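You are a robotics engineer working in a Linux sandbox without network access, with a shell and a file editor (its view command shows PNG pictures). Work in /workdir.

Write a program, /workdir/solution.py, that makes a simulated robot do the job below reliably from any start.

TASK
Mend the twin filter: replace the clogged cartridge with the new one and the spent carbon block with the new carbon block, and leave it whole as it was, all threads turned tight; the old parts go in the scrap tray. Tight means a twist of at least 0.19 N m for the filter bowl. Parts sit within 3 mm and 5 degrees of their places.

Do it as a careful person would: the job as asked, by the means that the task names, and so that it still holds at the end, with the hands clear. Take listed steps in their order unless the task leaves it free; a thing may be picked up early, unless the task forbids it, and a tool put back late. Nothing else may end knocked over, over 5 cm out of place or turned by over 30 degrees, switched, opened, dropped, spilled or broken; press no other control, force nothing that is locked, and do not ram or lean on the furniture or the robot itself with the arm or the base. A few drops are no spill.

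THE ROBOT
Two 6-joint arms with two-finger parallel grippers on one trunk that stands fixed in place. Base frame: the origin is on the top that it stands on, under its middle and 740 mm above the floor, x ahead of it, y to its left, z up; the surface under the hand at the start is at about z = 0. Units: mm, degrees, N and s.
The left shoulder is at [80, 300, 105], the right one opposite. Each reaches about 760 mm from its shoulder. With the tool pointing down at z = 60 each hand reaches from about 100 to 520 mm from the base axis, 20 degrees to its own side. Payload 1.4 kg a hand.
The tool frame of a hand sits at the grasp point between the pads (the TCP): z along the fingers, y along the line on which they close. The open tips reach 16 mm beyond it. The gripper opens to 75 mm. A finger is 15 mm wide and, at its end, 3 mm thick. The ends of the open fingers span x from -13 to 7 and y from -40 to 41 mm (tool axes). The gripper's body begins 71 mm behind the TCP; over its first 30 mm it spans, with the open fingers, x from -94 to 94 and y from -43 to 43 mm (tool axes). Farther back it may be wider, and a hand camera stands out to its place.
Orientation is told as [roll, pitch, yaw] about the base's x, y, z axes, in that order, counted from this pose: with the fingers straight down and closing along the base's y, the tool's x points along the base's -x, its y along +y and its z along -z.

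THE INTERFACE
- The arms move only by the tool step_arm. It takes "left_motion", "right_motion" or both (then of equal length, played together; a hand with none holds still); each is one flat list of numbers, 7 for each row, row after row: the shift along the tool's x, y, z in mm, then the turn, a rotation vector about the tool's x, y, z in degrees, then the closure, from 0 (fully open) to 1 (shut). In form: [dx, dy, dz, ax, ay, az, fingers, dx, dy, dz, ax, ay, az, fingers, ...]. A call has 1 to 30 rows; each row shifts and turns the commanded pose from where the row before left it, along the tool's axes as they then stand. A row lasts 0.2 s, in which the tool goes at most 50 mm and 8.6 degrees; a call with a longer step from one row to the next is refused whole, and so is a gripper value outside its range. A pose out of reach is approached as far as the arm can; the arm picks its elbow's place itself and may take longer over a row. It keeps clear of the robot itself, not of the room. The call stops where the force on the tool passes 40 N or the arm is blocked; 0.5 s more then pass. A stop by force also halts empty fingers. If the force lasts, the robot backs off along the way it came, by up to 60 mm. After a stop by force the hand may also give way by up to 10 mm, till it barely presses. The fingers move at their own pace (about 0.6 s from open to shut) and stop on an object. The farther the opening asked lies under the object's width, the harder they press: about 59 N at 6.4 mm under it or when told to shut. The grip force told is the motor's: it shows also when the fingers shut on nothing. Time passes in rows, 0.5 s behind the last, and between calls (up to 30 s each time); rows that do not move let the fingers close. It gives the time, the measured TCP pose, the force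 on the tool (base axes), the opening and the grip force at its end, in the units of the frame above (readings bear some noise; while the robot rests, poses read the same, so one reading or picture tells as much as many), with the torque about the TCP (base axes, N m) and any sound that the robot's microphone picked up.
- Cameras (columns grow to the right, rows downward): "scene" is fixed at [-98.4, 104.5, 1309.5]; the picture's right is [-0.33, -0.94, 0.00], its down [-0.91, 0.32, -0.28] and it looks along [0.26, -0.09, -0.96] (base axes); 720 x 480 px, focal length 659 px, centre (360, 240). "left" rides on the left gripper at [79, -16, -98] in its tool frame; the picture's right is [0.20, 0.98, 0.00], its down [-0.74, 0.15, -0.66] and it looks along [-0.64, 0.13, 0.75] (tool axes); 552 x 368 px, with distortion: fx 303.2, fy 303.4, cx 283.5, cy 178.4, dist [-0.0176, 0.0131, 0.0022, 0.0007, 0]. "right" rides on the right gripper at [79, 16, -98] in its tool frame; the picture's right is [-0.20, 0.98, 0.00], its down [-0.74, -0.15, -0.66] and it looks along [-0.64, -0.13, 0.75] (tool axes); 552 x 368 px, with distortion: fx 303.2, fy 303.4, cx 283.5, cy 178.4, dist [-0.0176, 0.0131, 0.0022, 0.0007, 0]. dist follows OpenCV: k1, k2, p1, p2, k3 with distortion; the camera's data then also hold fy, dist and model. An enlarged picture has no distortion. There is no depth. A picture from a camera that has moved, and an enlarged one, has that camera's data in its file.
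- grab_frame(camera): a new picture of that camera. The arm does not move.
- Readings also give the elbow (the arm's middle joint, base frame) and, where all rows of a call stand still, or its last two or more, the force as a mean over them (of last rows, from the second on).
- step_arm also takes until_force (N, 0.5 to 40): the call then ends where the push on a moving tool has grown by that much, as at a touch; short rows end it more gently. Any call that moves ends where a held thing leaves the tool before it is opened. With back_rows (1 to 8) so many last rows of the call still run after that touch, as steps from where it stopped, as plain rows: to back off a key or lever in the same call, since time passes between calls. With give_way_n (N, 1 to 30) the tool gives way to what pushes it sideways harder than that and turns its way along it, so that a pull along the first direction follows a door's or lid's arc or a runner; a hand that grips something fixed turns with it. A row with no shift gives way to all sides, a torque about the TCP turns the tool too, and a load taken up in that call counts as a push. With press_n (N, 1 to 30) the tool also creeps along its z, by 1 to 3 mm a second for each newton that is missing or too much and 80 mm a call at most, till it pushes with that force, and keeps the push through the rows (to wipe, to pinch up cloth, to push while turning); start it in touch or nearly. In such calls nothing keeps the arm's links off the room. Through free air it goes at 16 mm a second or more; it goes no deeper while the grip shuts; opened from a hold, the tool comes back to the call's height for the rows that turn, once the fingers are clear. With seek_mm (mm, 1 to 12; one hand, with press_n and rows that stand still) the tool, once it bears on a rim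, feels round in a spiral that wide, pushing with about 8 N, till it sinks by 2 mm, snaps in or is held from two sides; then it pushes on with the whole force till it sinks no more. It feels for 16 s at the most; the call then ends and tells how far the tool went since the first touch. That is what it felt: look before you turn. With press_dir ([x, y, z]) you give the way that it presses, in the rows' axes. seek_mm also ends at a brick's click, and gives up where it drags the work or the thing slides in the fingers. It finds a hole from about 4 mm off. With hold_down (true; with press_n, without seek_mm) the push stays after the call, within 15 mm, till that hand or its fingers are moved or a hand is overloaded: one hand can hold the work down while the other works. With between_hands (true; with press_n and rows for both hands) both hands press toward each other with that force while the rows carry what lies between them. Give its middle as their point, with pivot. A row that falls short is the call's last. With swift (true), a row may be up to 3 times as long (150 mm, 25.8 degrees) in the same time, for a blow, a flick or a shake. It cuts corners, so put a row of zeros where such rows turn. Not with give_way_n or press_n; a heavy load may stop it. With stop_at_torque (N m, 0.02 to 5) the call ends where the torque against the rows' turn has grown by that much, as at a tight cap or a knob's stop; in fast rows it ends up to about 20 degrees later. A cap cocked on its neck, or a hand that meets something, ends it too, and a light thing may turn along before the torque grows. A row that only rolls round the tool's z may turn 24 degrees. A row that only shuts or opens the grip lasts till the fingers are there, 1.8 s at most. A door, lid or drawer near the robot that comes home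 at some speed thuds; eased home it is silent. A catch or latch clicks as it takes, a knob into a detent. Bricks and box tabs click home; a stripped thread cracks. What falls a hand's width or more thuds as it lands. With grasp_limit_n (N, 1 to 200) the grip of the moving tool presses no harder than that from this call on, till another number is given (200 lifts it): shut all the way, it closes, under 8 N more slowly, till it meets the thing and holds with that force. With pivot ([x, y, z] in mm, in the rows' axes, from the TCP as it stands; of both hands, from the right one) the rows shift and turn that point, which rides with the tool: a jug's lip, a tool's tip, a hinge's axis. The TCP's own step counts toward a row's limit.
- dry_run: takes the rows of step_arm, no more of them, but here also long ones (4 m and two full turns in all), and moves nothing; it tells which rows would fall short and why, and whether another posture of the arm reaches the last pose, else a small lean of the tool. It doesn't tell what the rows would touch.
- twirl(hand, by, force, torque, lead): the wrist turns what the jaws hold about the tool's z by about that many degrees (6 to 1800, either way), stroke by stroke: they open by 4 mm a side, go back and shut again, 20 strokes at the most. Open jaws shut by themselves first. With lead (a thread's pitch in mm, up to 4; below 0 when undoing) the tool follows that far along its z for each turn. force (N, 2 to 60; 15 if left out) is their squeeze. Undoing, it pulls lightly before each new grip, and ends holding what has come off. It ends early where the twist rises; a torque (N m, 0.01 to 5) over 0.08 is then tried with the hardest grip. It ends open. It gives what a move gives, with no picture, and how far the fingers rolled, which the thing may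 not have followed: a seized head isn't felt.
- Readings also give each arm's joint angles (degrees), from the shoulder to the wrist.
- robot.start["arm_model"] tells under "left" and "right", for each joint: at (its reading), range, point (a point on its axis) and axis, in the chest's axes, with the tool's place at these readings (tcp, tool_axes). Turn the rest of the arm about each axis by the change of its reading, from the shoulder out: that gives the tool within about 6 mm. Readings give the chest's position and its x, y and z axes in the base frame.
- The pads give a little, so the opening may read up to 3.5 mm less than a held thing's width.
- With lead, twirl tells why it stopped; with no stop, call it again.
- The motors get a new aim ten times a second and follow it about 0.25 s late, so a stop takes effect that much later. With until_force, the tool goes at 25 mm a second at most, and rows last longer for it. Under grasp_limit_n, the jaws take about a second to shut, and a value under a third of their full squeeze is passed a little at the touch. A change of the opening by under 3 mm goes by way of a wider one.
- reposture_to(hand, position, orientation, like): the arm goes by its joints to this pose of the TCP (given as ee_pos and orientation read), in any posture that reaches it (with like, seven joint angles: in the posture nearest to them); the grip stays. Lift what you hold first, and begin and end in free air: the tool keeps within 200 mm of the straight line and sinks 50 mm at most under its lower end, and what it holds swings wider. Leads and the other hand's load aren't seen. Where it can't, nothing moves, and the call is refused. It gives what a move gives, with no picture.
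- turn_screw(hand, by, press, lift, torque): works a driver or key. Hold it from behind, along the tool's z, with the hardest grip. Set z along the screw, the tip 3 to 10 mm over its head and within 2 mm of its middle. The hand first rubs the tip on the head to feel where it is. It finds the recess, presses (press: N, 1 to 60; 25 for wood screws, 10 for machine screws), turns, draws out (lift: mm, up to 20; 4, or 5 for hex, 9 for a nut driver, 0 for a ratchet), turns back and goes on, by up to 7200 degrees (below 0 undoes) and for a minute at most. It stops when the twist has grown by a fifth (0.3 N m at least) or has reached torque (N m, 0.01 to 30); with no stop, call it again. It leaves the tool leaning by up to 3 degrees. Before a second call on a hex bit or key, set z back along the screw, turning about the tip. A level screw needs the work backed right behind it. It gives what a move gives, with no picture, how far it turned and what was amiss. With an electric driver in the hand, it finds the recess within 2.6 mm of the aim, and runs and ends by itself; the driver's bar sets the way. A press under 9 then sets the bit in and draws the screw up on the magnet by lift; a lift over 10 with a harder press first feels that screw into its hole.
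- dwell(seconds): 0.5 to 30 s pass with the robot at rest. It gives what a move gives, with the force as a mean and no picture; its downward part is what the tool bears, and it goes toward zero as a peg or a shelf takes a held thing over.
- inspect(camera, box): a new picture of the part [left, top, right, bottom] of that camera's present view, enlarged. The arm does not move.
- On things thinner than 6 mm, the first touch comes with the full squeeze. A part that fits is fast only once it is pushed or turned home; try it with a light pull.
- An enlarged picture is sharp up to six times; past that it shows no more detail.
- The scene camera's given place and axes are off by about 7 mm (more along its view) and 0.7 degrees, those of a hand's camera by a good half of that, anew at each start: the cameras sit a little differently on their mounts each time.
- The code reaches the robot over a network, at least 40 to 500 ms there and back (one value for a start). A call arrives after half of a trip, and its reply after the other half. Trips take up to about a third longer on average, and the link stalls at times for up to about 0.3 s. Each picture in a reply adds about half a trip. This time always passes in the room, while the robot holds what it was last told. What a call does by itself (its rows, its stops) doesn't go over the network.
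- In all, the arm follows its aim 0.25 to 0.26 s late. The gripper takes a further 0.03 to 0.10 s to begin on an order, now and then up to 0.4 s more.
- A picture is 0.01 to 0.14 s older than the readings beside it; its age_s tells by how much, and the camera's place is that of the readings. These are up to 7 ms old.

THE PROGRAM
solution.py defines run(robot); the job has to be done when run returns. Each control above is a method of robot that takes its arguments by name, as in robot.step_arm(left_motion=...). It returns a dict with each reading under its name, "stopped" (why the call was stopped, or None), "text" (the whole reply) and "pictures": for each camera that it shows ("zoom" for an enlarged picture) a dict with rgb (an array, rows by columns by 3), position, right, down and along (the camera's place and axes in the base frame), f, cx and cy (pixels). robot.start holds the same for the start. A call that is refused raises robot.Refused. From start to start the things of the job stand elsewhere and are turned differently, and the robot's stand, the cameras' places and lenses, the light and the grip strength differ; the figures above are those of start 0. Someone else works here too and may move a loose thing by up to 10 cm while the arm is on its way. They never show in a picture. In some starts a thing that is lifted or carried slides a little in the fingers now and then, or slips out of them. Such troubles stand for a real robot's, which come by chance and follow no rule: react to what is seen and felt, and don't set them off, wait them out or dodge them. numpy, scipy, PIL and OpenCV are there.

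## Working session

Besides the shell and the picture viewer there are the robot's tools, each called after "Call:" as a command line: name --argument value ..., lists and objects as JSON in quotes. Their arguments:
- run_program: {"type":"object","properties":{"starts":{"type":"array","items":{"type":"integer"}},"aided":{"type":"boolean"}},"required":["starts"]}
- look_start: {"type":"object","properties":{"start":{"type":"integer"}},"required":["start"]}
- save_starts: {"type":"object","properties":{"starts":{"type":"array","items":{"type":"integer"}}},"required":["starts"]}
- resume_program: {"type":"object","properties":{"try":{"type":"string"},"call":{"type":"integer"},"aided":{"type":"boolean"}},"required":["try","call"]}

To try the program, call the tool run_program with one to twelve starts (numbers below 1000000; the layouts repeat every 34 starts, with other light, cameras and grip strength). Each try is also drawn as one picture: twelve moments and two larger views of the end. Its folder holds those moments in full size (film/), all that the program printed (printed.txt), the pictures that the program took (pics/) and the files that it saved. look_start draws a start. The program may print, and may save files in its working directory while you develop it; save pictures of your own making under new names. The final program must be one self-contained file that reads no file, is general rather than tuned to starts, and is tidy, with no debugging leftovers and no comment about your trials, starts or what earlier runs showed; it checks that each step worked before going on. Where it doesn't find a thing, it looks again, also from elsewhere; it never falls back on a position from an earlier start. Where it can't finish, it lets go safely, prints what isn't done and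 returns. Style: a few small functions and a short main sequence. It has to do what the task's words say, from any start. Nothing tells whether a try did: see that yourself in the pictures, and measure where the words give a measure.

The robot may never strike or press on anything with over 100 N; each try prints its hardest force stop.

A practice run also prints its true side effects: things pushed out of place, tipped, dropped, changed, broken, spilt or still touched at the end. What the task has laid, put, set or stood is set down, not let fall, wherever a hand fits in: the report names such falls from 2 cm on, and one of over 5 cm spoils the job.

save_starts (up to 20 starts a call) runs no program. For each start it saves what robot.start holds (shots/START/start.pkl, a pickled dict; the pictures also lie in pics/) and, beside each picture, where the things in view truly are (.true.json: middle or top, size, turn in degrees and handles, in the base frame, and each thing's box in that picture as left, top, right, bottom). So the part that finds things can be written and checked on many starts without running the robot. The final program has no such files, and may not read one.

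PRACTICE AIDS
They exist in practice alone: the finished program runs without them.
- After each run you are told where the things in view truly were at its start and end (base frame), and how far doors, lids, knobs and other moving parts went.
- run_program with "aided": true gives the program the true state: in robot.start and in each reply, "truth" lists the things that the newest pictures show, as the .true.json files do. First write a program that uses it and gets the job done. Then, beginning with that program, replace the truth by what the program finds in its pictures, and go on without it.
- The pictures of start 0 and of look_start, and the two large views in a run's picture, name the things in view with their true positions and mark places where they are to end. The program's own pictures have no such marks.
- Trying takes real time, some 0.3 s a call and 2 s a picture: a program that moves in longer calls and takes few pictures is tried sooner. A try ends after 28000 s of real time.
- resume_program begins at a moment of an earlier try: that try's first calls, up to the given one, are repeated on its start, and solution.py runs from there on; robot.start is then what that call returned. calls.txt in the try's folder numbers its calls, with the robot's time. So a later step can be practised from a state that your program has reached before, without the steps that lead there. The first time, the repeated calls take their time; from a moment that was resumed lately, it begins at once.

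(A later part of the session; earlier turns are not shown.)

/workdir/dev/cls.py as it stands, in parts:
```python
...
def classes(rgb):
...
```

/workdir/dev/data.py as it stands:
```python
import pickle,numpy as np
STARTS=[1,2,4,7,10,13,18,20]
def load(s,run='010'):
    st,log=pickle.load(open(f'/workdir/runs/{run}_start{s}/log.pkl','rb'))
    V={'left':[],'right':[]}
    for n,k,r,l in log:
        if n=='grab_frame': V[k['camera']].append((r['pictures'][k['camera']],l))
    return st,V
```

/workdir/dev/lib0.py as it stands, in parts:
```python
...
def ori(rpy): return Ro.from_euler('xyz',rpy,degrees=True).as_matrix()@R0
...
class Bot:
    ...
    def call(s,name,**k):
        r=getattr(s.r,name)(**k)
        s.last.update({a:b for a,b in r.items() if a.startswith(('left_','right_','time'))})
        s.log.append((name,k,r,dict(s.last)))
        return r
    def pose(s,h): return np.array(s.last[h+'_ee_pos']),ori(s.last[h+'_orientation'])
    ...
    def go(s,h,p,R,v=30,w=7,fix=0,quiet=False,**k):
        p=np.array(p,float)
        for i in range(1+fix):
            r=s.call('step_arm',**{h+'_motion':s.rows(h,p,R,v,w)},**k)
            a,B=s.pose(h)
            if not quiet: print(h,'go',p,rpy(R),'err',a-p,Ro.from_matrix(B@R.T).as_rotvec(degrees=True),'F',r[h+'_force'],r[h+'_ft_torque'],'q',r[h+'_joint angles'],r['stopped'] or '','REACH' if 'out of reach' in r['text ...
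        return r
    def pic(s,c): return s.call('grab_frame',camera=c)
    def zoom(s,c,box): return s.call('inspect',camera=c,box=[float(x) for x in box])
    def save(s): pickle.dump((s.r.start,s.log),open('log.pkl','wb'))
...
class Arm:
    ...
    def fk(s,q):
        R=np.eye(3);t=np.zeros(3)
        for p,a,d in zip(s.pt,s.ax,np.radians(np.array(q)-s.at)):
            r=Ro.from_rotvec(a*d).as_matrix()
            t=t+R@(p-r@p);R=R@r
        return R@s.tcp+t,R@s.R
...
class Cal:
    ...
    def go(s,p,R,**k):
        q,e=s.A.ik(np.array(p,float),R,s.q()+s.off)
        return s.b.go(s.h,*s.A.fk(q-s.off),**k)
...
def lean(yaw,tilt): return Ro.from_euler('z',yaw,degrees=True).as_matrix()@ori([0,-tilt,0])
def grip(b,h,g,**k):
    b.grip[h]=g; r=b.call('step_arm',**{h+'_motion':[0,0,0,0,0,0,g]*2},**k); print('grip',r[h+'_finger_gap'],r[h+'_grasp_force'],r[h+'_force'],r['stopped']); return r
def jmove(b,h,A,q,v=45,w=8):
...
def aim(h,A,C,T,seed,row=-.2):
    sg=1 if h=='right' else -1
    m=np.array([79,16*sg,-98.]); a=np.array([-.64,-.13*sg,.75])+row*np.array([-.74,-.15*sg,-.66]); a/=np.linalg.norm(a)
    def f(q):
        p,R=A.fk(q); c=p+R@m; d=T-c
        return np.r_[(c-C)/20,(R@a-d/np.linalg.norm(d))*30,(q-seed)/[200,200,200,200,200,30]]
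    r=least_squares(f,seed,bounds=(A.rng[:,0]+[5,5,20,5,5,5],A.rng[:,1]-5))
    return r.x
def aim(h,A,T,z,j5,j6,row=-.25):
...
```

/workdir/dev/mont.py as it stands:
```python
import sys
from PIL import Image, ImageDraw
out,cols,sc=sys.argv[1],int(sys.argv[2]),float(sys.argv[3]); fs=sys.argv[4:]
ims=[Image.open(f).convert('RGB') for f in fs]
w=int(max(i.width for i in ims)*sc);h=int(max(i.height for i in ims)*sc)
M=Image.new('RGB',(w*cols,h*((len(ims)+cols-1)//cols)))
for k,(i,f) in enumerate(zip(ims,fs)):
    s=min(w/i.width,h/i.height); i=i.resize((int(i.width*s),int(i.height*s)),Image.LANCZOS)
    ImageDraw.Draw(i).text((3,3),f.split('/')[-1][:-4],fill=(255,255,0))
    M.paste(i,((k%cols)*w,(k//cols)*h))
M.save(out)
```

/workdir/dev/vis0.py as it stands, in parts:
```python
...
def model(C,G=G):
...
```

View /workdir/t.png

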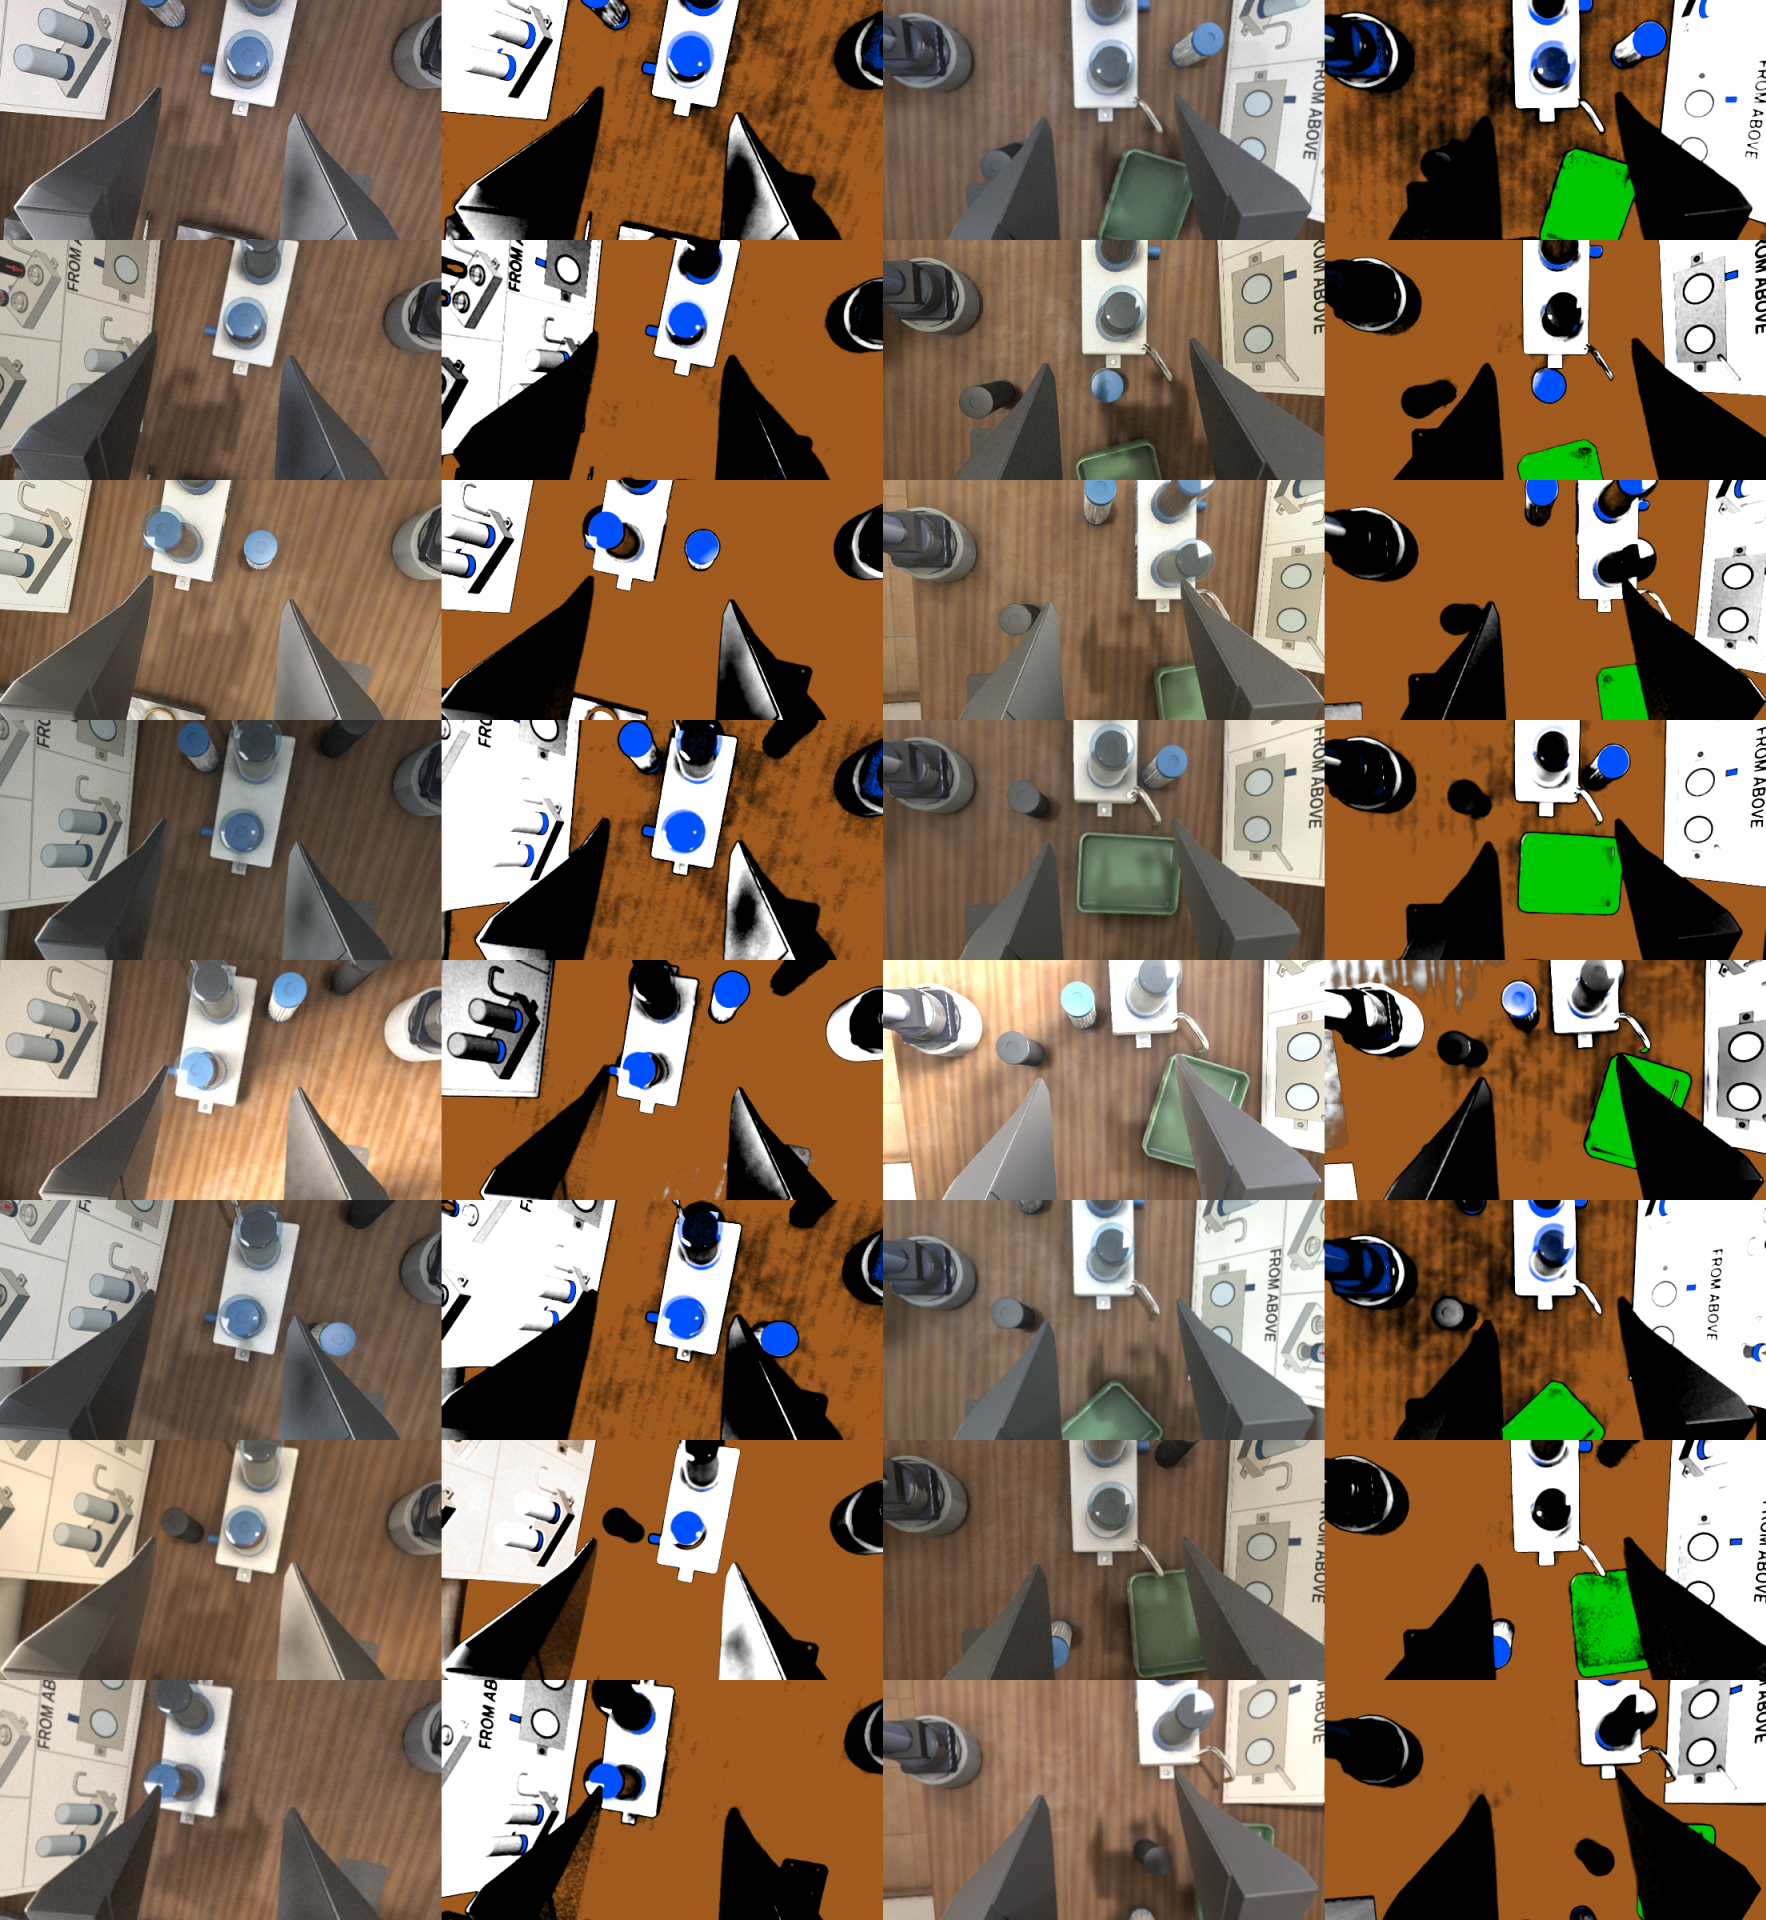

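```bash
cd /workdir; cat > dev/e8.py <<'E'
def run(robot):
    b=Bot(robot); b.model=robot.start['arm_model']
    A={h:Arm(b.model[h],np.array([0,0,105.1])) for h in('left','right')}
    for h,sg in(('left',1),('right',-1)):
        b.go(h,[300,sg*290,200],ori([0,-15,0]),quiet=True)
        for g in(0,.25,.5,.75,1,0):
            grip(b,h,g); b.call('dwell',seconds=.5); b.pic(h)
    # left camera looks at right gripper
    jmove(b,'left',A['left'],np.array([65,-10,70,60,90,0.]))
    T=np.array([300,-180,290.])
    print(b.pose('left'))
    for yaw in(0,-90,90,45):
        b.go('right',[300,-200,150],ori([0,0,0]) if yaw==0 else lean(yaw,0),fix=1)
        if yaw==0:
            q=aim('left',A['left'],np.array([300,-200,220.]),270,90,0,row=-.3); print(q)
            q=np.array([25,-20,80,10,90,0.])
            from scipy.optimize import least_squares
            m=np.array([79,-16,-98.]); a=np.array([-.64,.13,.75])-.3*np.array([-.74,.15,-.66]); a/=np.linalg.norm(a)
            def f(q):
                p,R=A['left'].fk(q); c=p+R@m; d=np.array([300,-200,230.])-c
                return np.r_[(c-[300,130,230])/20,30*(R@a-d/np.linalg.norm(d)),(q-[60,-10,70,20,90,0])/300]
            q=least_squares(f,[60,-10,70,20,90,0],bounds=(A['left'].rng[:,0]+8,A['left'].rng[:,1]-8)).x; print(q,A['left'].fk(q)[0])
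            jmove(b,'left',A['left'],q)
        b.pic('left'); b.zoom('left',[120,0,440,213])
    b.save()
E
cat dev/lib0.py dev/e8.py > solution.py
```

```text
(no output)
```

Call:
run_program --starts '[0]' --aided true

```text
start 0: the program ran to its end; ended at 71 s after 56 calls; force stops 0; side effects: none; picture: runs/011_start0/film.png
truly, at the start (base frame, mm): new cartridge middle [203.0, -111.0, 46.0], turned 134.0 degrees; new carbon block middle [190.0, -32.0, 46.0], turned -96.0 degrees; filter bowl middle [310.0, 122.0, 80.0], turned -90.0 degrees; filter bowl middle [310.0, 18.0, 80.0], turned -90.0 degrees; clogged cartridge middle [310.0, 122.0, 74.0], turned -90.0 degrees; spent carbon block middle [310.0, 18.0, 74.0], turned -90.0 degrees; scrap top [288.0, -263.0, 4.0], turned -86.0 degrees; scrap tray middle [288.0, -263.0, 15.0], turned -86.0 degrees; cross screwdriver middle [435.0, 490.0, 15.0], turned -90.0 degrees; twin filter leaflet middle [565.0, -76.0, 133.0], turned -108.0 degrees; bare marble slab middle [300.0, 550.0, 16.0], turned -90.0 degrees; finished plate stand middle [620.0, 610.0, 64.0], turned -90.0 degrees
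truly, at the end (base frame, mm): new cartridge middle [203.0, -111.0, 46.0], turned 134.0 degrees; new carbon block middle [190.0, -32.0, 46.0], turned -96.0 degrees; filter bowl middle [310.0, 122.0, 80.0], turned -90.0 degrees; filter bowl middle [310.0, 18.0, 80.0], turned -90.0 degrees; clogged cartridge middle [310.0, 122.0, 74.0], turned -90.0 degrees; spent carbon block middle [310.0, 18.0, 74.0], turned -90.0 degrees; scrap top [288.0, -263.0, 4.0], turned -86.0 degrees; scrap tray middle [288.0, -263.0, 15.0], turned -86.0 degrees; twin filter leaflet middle [565.0, -76.0, 133.0], turned -108.0 degrees
grip 75.0 0.1 [0.2, 0.0, 0.2] None
grip 56.0 0.0 [0.0, 0.4, 0.8] None
grip 38.0 0.1 [0.8, 1.0, -0.2] None
grip 19.0 0.1 [0.6, 0.2, 0.0] None
grip 0.0 45.7 [-0.2, 0.5, 0.3] None
grip 74.9 0.0 [-0.1, 0.0, -0.1] None
grip 75.0 0.0 [0.2, 0.9, 0.9] None
grip 56.0 0.0 [1.0, 0.4, -0.2] None
grip 38.0 0.1 [1.2, -0.1, -0.2] None
grip 19.0 0.2 [0.2, 0.3, 0.3] None
grip 0.0 45.5 [-0.2, -0.1, 0.4] None
grip 75.0 0.1 [0.8, 0.0, 0.2] None
(array([204.1, -11.5, 380.3]), array([[-0.2,  0.9,  0.4],
       [ 0.5,  0.4, -0.8],
       [-0.9,  0. , -0.5]]))
right go [ 300. -200.  150.] [0. 0. 0.] err [-0.4 -2.2  0.8] [-0.2 -0.5  0.1] F [-0.2, -1.2, 0.1] [-0.01, -0.02, 0.06] q [19.3, 5.9, 0.0, 92.4, 81.3, 90.4, 19.2]  
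right go [ 300. -200.  150.] [0. 0. 0.] err [0.1 0.5 0. ] [ 0.   0.1 -0.3] F [-0.9, -0.3, 0.4] [0.04, 0.02, 0.04] q [19.4, 6.7, 0.0, 91.8, 81.6, 90.0, 19.7]  
[64.6 35.6 25.  82.  90.   0. ]
[ 36.  -12.5 104.9  33.5  44.3 -44.5] [296.9   7.5 263.2]
right go [ 300. -200.  150.] [  0.   0. -90.] err [1.  1.8 0.5] [0.3 0.1 0.2] F [1.1, 1.1, 0.7] [0.01, 0.0, -0.01] q [13.3, -5.0, 0.0, 103.6, 81.4, 89.7, 103.1]  
right go [ 300. -200.  150.] [  0.   0. -90.] err [-1.   0.2 -0.5] [0.3 0.2 0.1] F [-0.1, 0.5, -0.6] [-0.01, -0.01, -0.01] q [13.0, -5.5, 0.0, 104.2, 81.4, 89.6, 103.0]  
right go [ 300. -200.  150.] [ 0.  0. 90.] err [-0.5 -1.  -1.2] [-0.3  0.  -0.6] F [1.3, 1.7, 1.4] [-0.03, 0.06, 0.03] q [31.0, 1.8, 0.0, 97.4, 81.0, 90.2, -58.4]  
right go [ 300. -200.  150.] [ 0.  0. 90.] err [-0.9  0.  -0.9] [-0.2  0.1  0.2] F [-0.2, 0.1, -0.7] [0.02, 0.03, 0.04] q [31.1, 1.8, 0.0, 97.4, 81.0, 90.1, -59.0]  
right go [ 300. -200.  150.] [ 0.  0. 45.] err [-0.9  1.1  1.1] [ 0.1 -0.3  0.6] F [0.3, 0.0, 0.1] [-0.03, 0.0, 0.01] q [26.2, 6.2, 0.0, 92.1, 81.5, 90.0, -19.4]  
right go [ 300. -200.  150.] [ 0.  0. 45.] err [-0.5 -0.1  0.9] [ 0.1 -0.2 -0. ] F [-0.5, 0.2, -0.3] [0.01, 0.02, -0.04] q [25.9, 6.2, 0.0, 92.1, 81.5, 90.1, -19.2]
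```

```bash
cd /workdir; ls runs/011_start0/pics/*.png | tr '\n' ' '; python dev/mont.py t.png 2 1 $(ls runs/011_start0/pics/*zoom.png);  python dev/mont.py m0.png 3 1 $(ls runs/011_start0/pics/*right.png | tail -6 | head -5) $(ls runs/011_start0/pics/*left.png | sed -n 2p)
```

```text
runs/011_start0/pics/000_left.png runs/011_start0/pics/000_right.png runs/011_start0/pics/000_scene.png runs/011_start0/pics/004_left.png runs/011_start0/pics/008_left.png runs/011_start0/pics/011_left.png runs/011_start0/pics/015_left.png runs/011_start0/pics/018_left.png runs/011_start0/pics/022_left.png runs/011_start0/pics/027_right.png runs/011_start0/pics/030_right.png runs/011_start0/pics/034_right.png runs/011_start0/pics/037_right.png runs/011_start0/pics/041_right.png runs/011_start0/pics/045_right.png runs/011_start0/pics/051_left.png runs/011_start0/pics/053_zoom.png runs/011_start0/pics/057_left.png runs/011_start0/pics/058_zoom.png runs/011_start0/pics/062_left.png runs/011_start0/pics/063_zoom.png runs/011_start0/pics/067_left.png runs/011_start0/pics/068_zoom.png 
```

View /workdir/t.png

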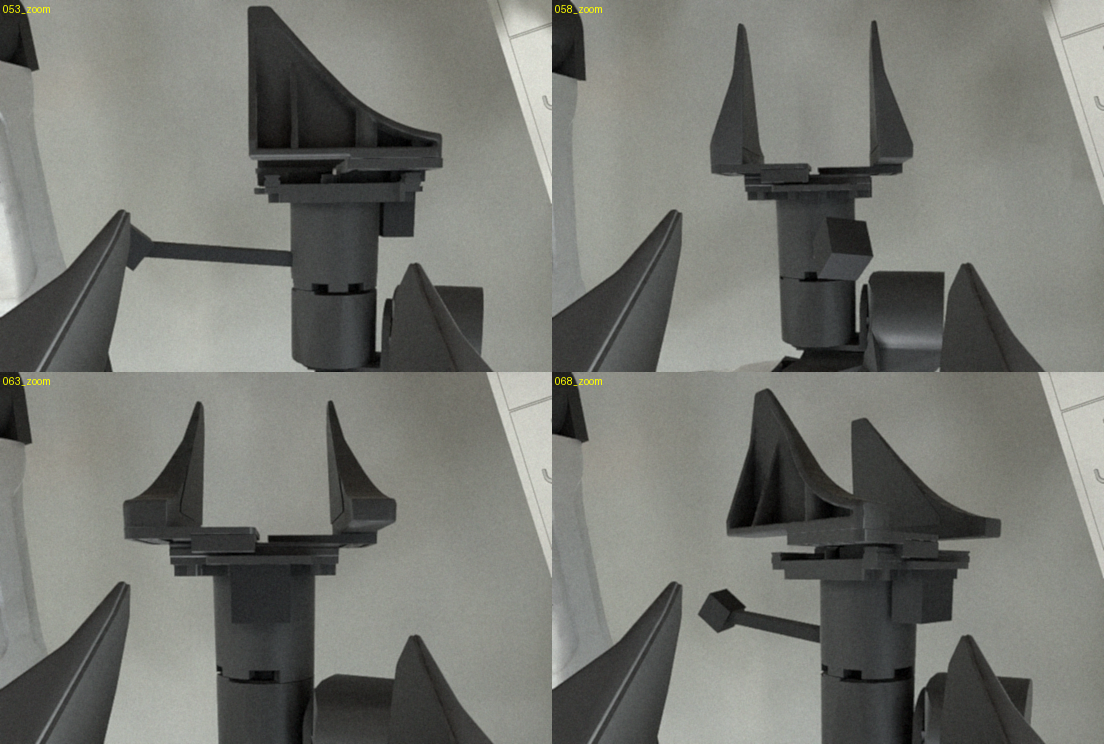

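View /workdir/m0.png

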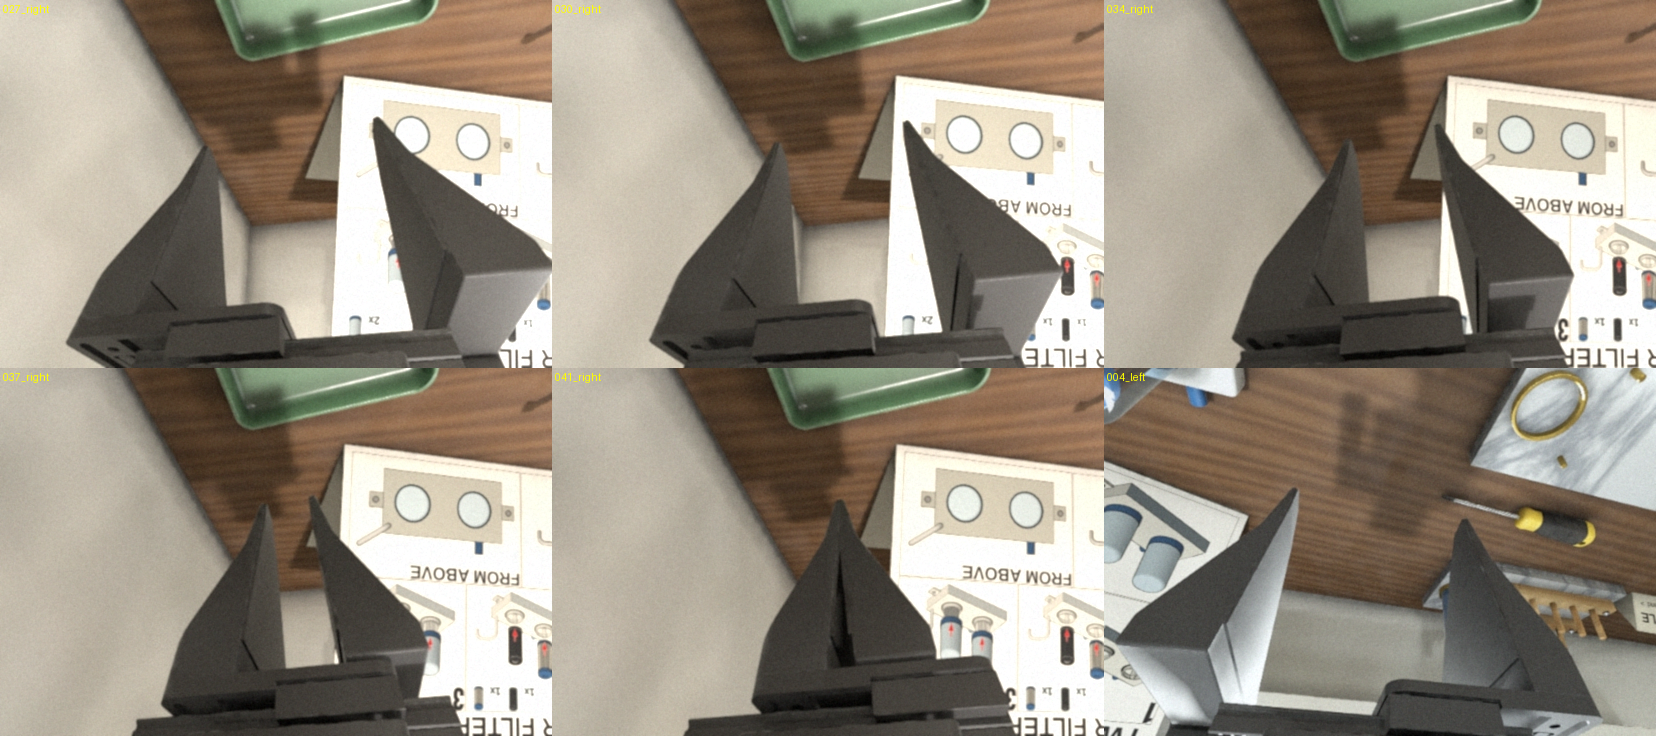

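```bash
mkdir -p /workdir/src; cd /workdir; cat > src/a_geom.py <<'E'
from collections import namedtuple

import cv2
import numpy as np

Pose = namedtuple("Pose", "p R")
X, Y, Z = np.eye(3)


def rot(vector):
    """Rotation matrix of a rotation vector in degrees."""
    return cv2.Rodrigues(np.radians(np.asarray(vector, float)))[0]


def rotvec(matrix):
    return np.degrees(cv2.Rodrigues(matrix)[0].ravel())


def unit(v):
    return v / np.maximum(np.linalg.norm(v, axis=-1, keepdims=True), 1e-9)


def ramp(x, low, high):
    return np.clip((x - low) / (high - low), 0, 1)


def compose(a, b):
    return Pose(a.p + a.R @ b.p, a.R @ b.R)


def relative(a, b):
    """Pose b as seen from pose a."""
    return Pose(a.R.T @ (b.p - a.p), a.R.T @ b.R)


def nudge(pose, step):
    return Pose(pose.p + step[:3], rot(step[3:6]) @ pose.R)


def difference(a, b):
    """The step that nudges pose b into pose a."""
    return np.concatenate([a.p - b.p, rotvec(a.R @ b.R.T)])


def jacobian(function, x, step=0.01):
    base = function(x)
    return base, np.stack([(function(x + step * e) - base) / step for e in np.eye(len(x))], -1)


def tool_axes(roll, pitch, yaw):
    return rot(yaw * Z) @ rot(pitch * Y) @ rot(roll * X) @ np.diag([-1.0, 1.0, -1.0])


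class Chain:
    """Kinematics of one arm, joint angles in degrees."""

    JOINTS = [0, 1, 3, 4, 5, 6]

    def __init__(self, model, chest):
        self.rest = np.array(model["at"])[self.JOINTS]
        self.low, self.high = np.array(model["range"])[self.JOINTS].T
        self.points = np.array(model["point"])[self.JOINTS] + chest
        self.axes = unit(np.array(model["axis"])[self.JOINTS])
        self.tool = Pose(np.array(model["tcp"]) + chest, rot(rotvec(np.array(model["tool_axes"]).T)))

    def links(self, q):
        """Tool pose, and the place and direction of each joint axis."""
        link, points, axes = Pose(np.zeros(3), np.eye(3)), [], []
        for point, axis, angle in zip(self.points, self.axes, q - self.rest):
            turn = rot(axis * angle)
            link = compose(link, Pose(point - turn @ point, turn))
            points.append(link.p + link.R @ point)
            axes.append(link.R @ axis)
        return compose(link, self.tool), np.array(points), np.array(axes)

    def forward(self, q):
        return self.links(q)[0]

    def inverse(self, pose, q):
        """Joint angles near q that give the pose, or None."""
        for _ in range(25):
            tool, points, axes = self.links(q)
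            miss = difference(pose, tool)
            if np.abs(miss).max() < 0.02:
                return q
            rates = np.vstack([np.radians(np.cross(axes, tool.p - points)).T, axes.T])
            step = np.linalg.lstsq(rates, miss, rcond=1e-4)[0]
            q = q + step * min(1, 25 / np.abs(step).max())
        return None
E
cat > dev/v1.py <<'E'
import sys; sys.path[:0]=['/workdir/dev','/workdir/src']
from a_geom import *
from data import *
np.set_printoptions(precision=2,suppress=True,linewidth=200)
WOOD,WHITE,DARK,BLUE,GREEN=range(5)
# finger: z, least x, thickness
FINGER=np.array([[17,-6,3],[0,-18,5],[-20,-34,10],[-40,-58,17],[-56,-98,25],[-72,-100,25]],float)
def finger_points(gap,side):
    return np.array([[[x,side*(gap/2+t*k),z] for x in(8,x0) for k in(0,1)] for z,x0,t in FINGER])
def sample(image,uv):
    uv=uv.astype(np.float32)
    return cv2.remap(image,uv[...,0],uv[...,1],cv2.INTER_LINEAR,borderMode=cv2.BORDER_CONSTANT)
class View:
    def __init__(s,pic,mount,gap):
        s.rgb=pic['rgb']; s.K=np.array([pic['f'],pic.get('fy',pic['f'])]); s.c=np.array([pic['cx'],pic['cy']])-.5
        s.dist=np.array(pic.get('dist',np.zeros(5)),float); s.mount=mount
        s.colour=cv2.GaussianBlur(s.rgb.astype(np.float32),(0,0),.8)+5
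        hand=np.zeros(s.rgb.shape[:2],np.uint8)
        for side in(-1,1):
            uv=s.project(finger_points(gap,side),mount)
            for a,b in zip(uv,uv[1:]): cv2.fillConvexPoly(hand,cv2.convexHull(np.vstack([a,b]).round().astype(np.int32)),1)
        s.hand=hand
        log=np.log(s.colour)
        grey=np.median((log-log[...,1:2])[cv2.erode(hand,np.ones((25,25)))>0],axis=0)
        hand=hand.copy(); hand[295:]=1
        s.free=1-cv2.dilate(hand,np.ones((17,17))).astype(np.float32)
        s.free[:2]=s.free[-2:]=s.free[:,:2]=s.free[:,-2:]=0
        r,g,b=(log-grey).transpose(2,0,1); s.grey=grey
        green=ramp(g-np.maximum(r,b),.05,.14)
        blue=ramp(b-r,.12,.40)*(1-green)
        wood=ramp(r-b,.16,.42)*(1-green)
        neutral=1-green-blue-wood
        level=np.median(b[wood*s.free>.5])
        white=neutral*ramp(b-level,.3,.8)
        s.classes=np.stack([wood,white,neutral-white,blue,green]).astype(np.float32)
    def project(s,P,camera):
        Q=(P-camera.p)@camera.R; xy=Q[...,:2]/np.maximum(Q[...,2:],1); x,y=xy[...,0],xy[...,1]
        k1,k2,p1,p2,k3=s.dist; r=np.minimum(x*x+y*y,2); g=1+r*(k1+r*(k2+r*k3))
        return np.stack([x*g+2*p1*x*y+p2*(r+2*x*x),y*g+p1*(r+2*y*y)+2*p2*x*y],-1)*s.K+s.c
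def mkview(pic,l,h):
    tool=Pose(np.array(l[h+'_ee_pos']),tool_axes(*l[h+'_orientation']))
    cam=Pose(np.array(pic['position']),rot(rotvec(np.array([pic['right'],pic['down'],pic['along']]).T)))
    v=View(pic,relative(tool,cam),l[h+'_finger_gap']); v.q=np.array(l[h+'_joint angles'])[Chain.JOINTS]; v.cam=cam; v.tool=tool
    return v
pal=np.array([[160,90,30],[255,255,255],[0,0,0],[0,80,255],[0,200,0]])
if __name__=='__main__':
    ims=[]
    for s in STARTS:
        st,V=load(s)
        for h,i in(('left',int(sys.argv[1])),('right',int(sys.argv[2]))):
            v=mkview(*V[h][i],h); c=(v.classes.transpose(1,2,0)@pal).astype(np.uint8)
            print(s,h,v.grey,np.array([mkview(*x,h).mount.p for x in V[h]]).std(0),v.mount.p,rotvec(v.mount.R))
            cv2.drawContours(c,cv2.findContours(v.hand,cv2.RETR_LIST,cv2.CHAIN_APPROX_NONE)[0],-1,(255,0,0))
            ims.append(cv2.resize(c,None,fx=.8,fy=.8,interpolation=cv2.INTER_AREA))
    cv2.imwrite('t.png',np.vstack([np.hstack(ims[i:i+4]) for i in range(0,16,4)])[...,::-1])
E
python dev/v1.py 2 1
```

```text
1 left [0.01 0.   0.02] [0.47 0.39 0.16] [ 80.26 -16.26 -95.76] [-34.3  -27.9   74.75]
1 right [-0.02  0.    0.04] [0.3  0.21 0.21] [ 79.1   15.84 -97.93] [-29.45 -36.23  96.77]
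2 left [ 0.03  0.   -0.01] [0.34 0.43 0.2 ] [ 78.17 -15.64 -97.26] [-34.35 -27.96  74.75]
2 right [ 0.02  0.   -0.07] [0.18 0.19 0.12] [ 78.67  16.54 -98.28] [-29.44 -36.22  96.84]
4 left [ 0.04  0.   -0.08] [0.59 0.57 0.15] [ 79.38 -16.18 -97.27] [-34.27 -27.86  74.69]
4 right [ 0.03  0.   -0.08] [0.25 0.29 0.15] [ 78.84  16.49 -97.65] [-29.45 -36.39  96.75]
7 left [-0.02  0.   -0.02] [0.13 0.26 0.15] [ 78.6  -16.72 -97.53] [-34.26 -27.86  74.7 ]
7 right [ 0.01  0.   -0.04] [0.28 0.15 0.27] [ 78.5   16.19 -98.42] [-29.36 -36.32  96.85]
10 left [ 0.07  0.   -0.09] [0.36 0.23 0.2 ] [ 78.26 -16.64 -97.18] [-34.35 -27.86  74.75]
10 right [ 0.01  0.   -0.  ] [0.17 0.18 0.11] [ 78.69  16.18 -97.87] [-29.49 -36.31  96.88]
13 left [-0.03  0.    0.01] [0.18 0.27 0.18] [ 78.03 -16.7  -96.9 ] [-34.47 -27.9   74.61]
13 right [-0.04  0.    0.02] [0.22 0.2  0.16] [ 78.35  16.   -98.09] [-29.55 -36.18  96.77]
18 left [ 0.09  0.   -0.15] [0.42 0.32 0.1 ] [ 78.88 -16.07 -97.29] [-34.3  -27.96  74.73]
18 right [ 0.05  0.   -0.07] [0.25 0.4  0.27] [ 79.08  16.33 -97.57] [-29.5  -36.39  96.82]
20 left [ 0.05  0.   -0.07] [0.37 0.3  0.15] [ 77.84 -16.01 -97.27] [-34.38 -28.    74.72]
20 right [ 0.05  0.   -0.03] [0.21 0.22 0.15] [ 78.65  16.55 -98.2 ] [-29.47 -36.12  96.82]
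```

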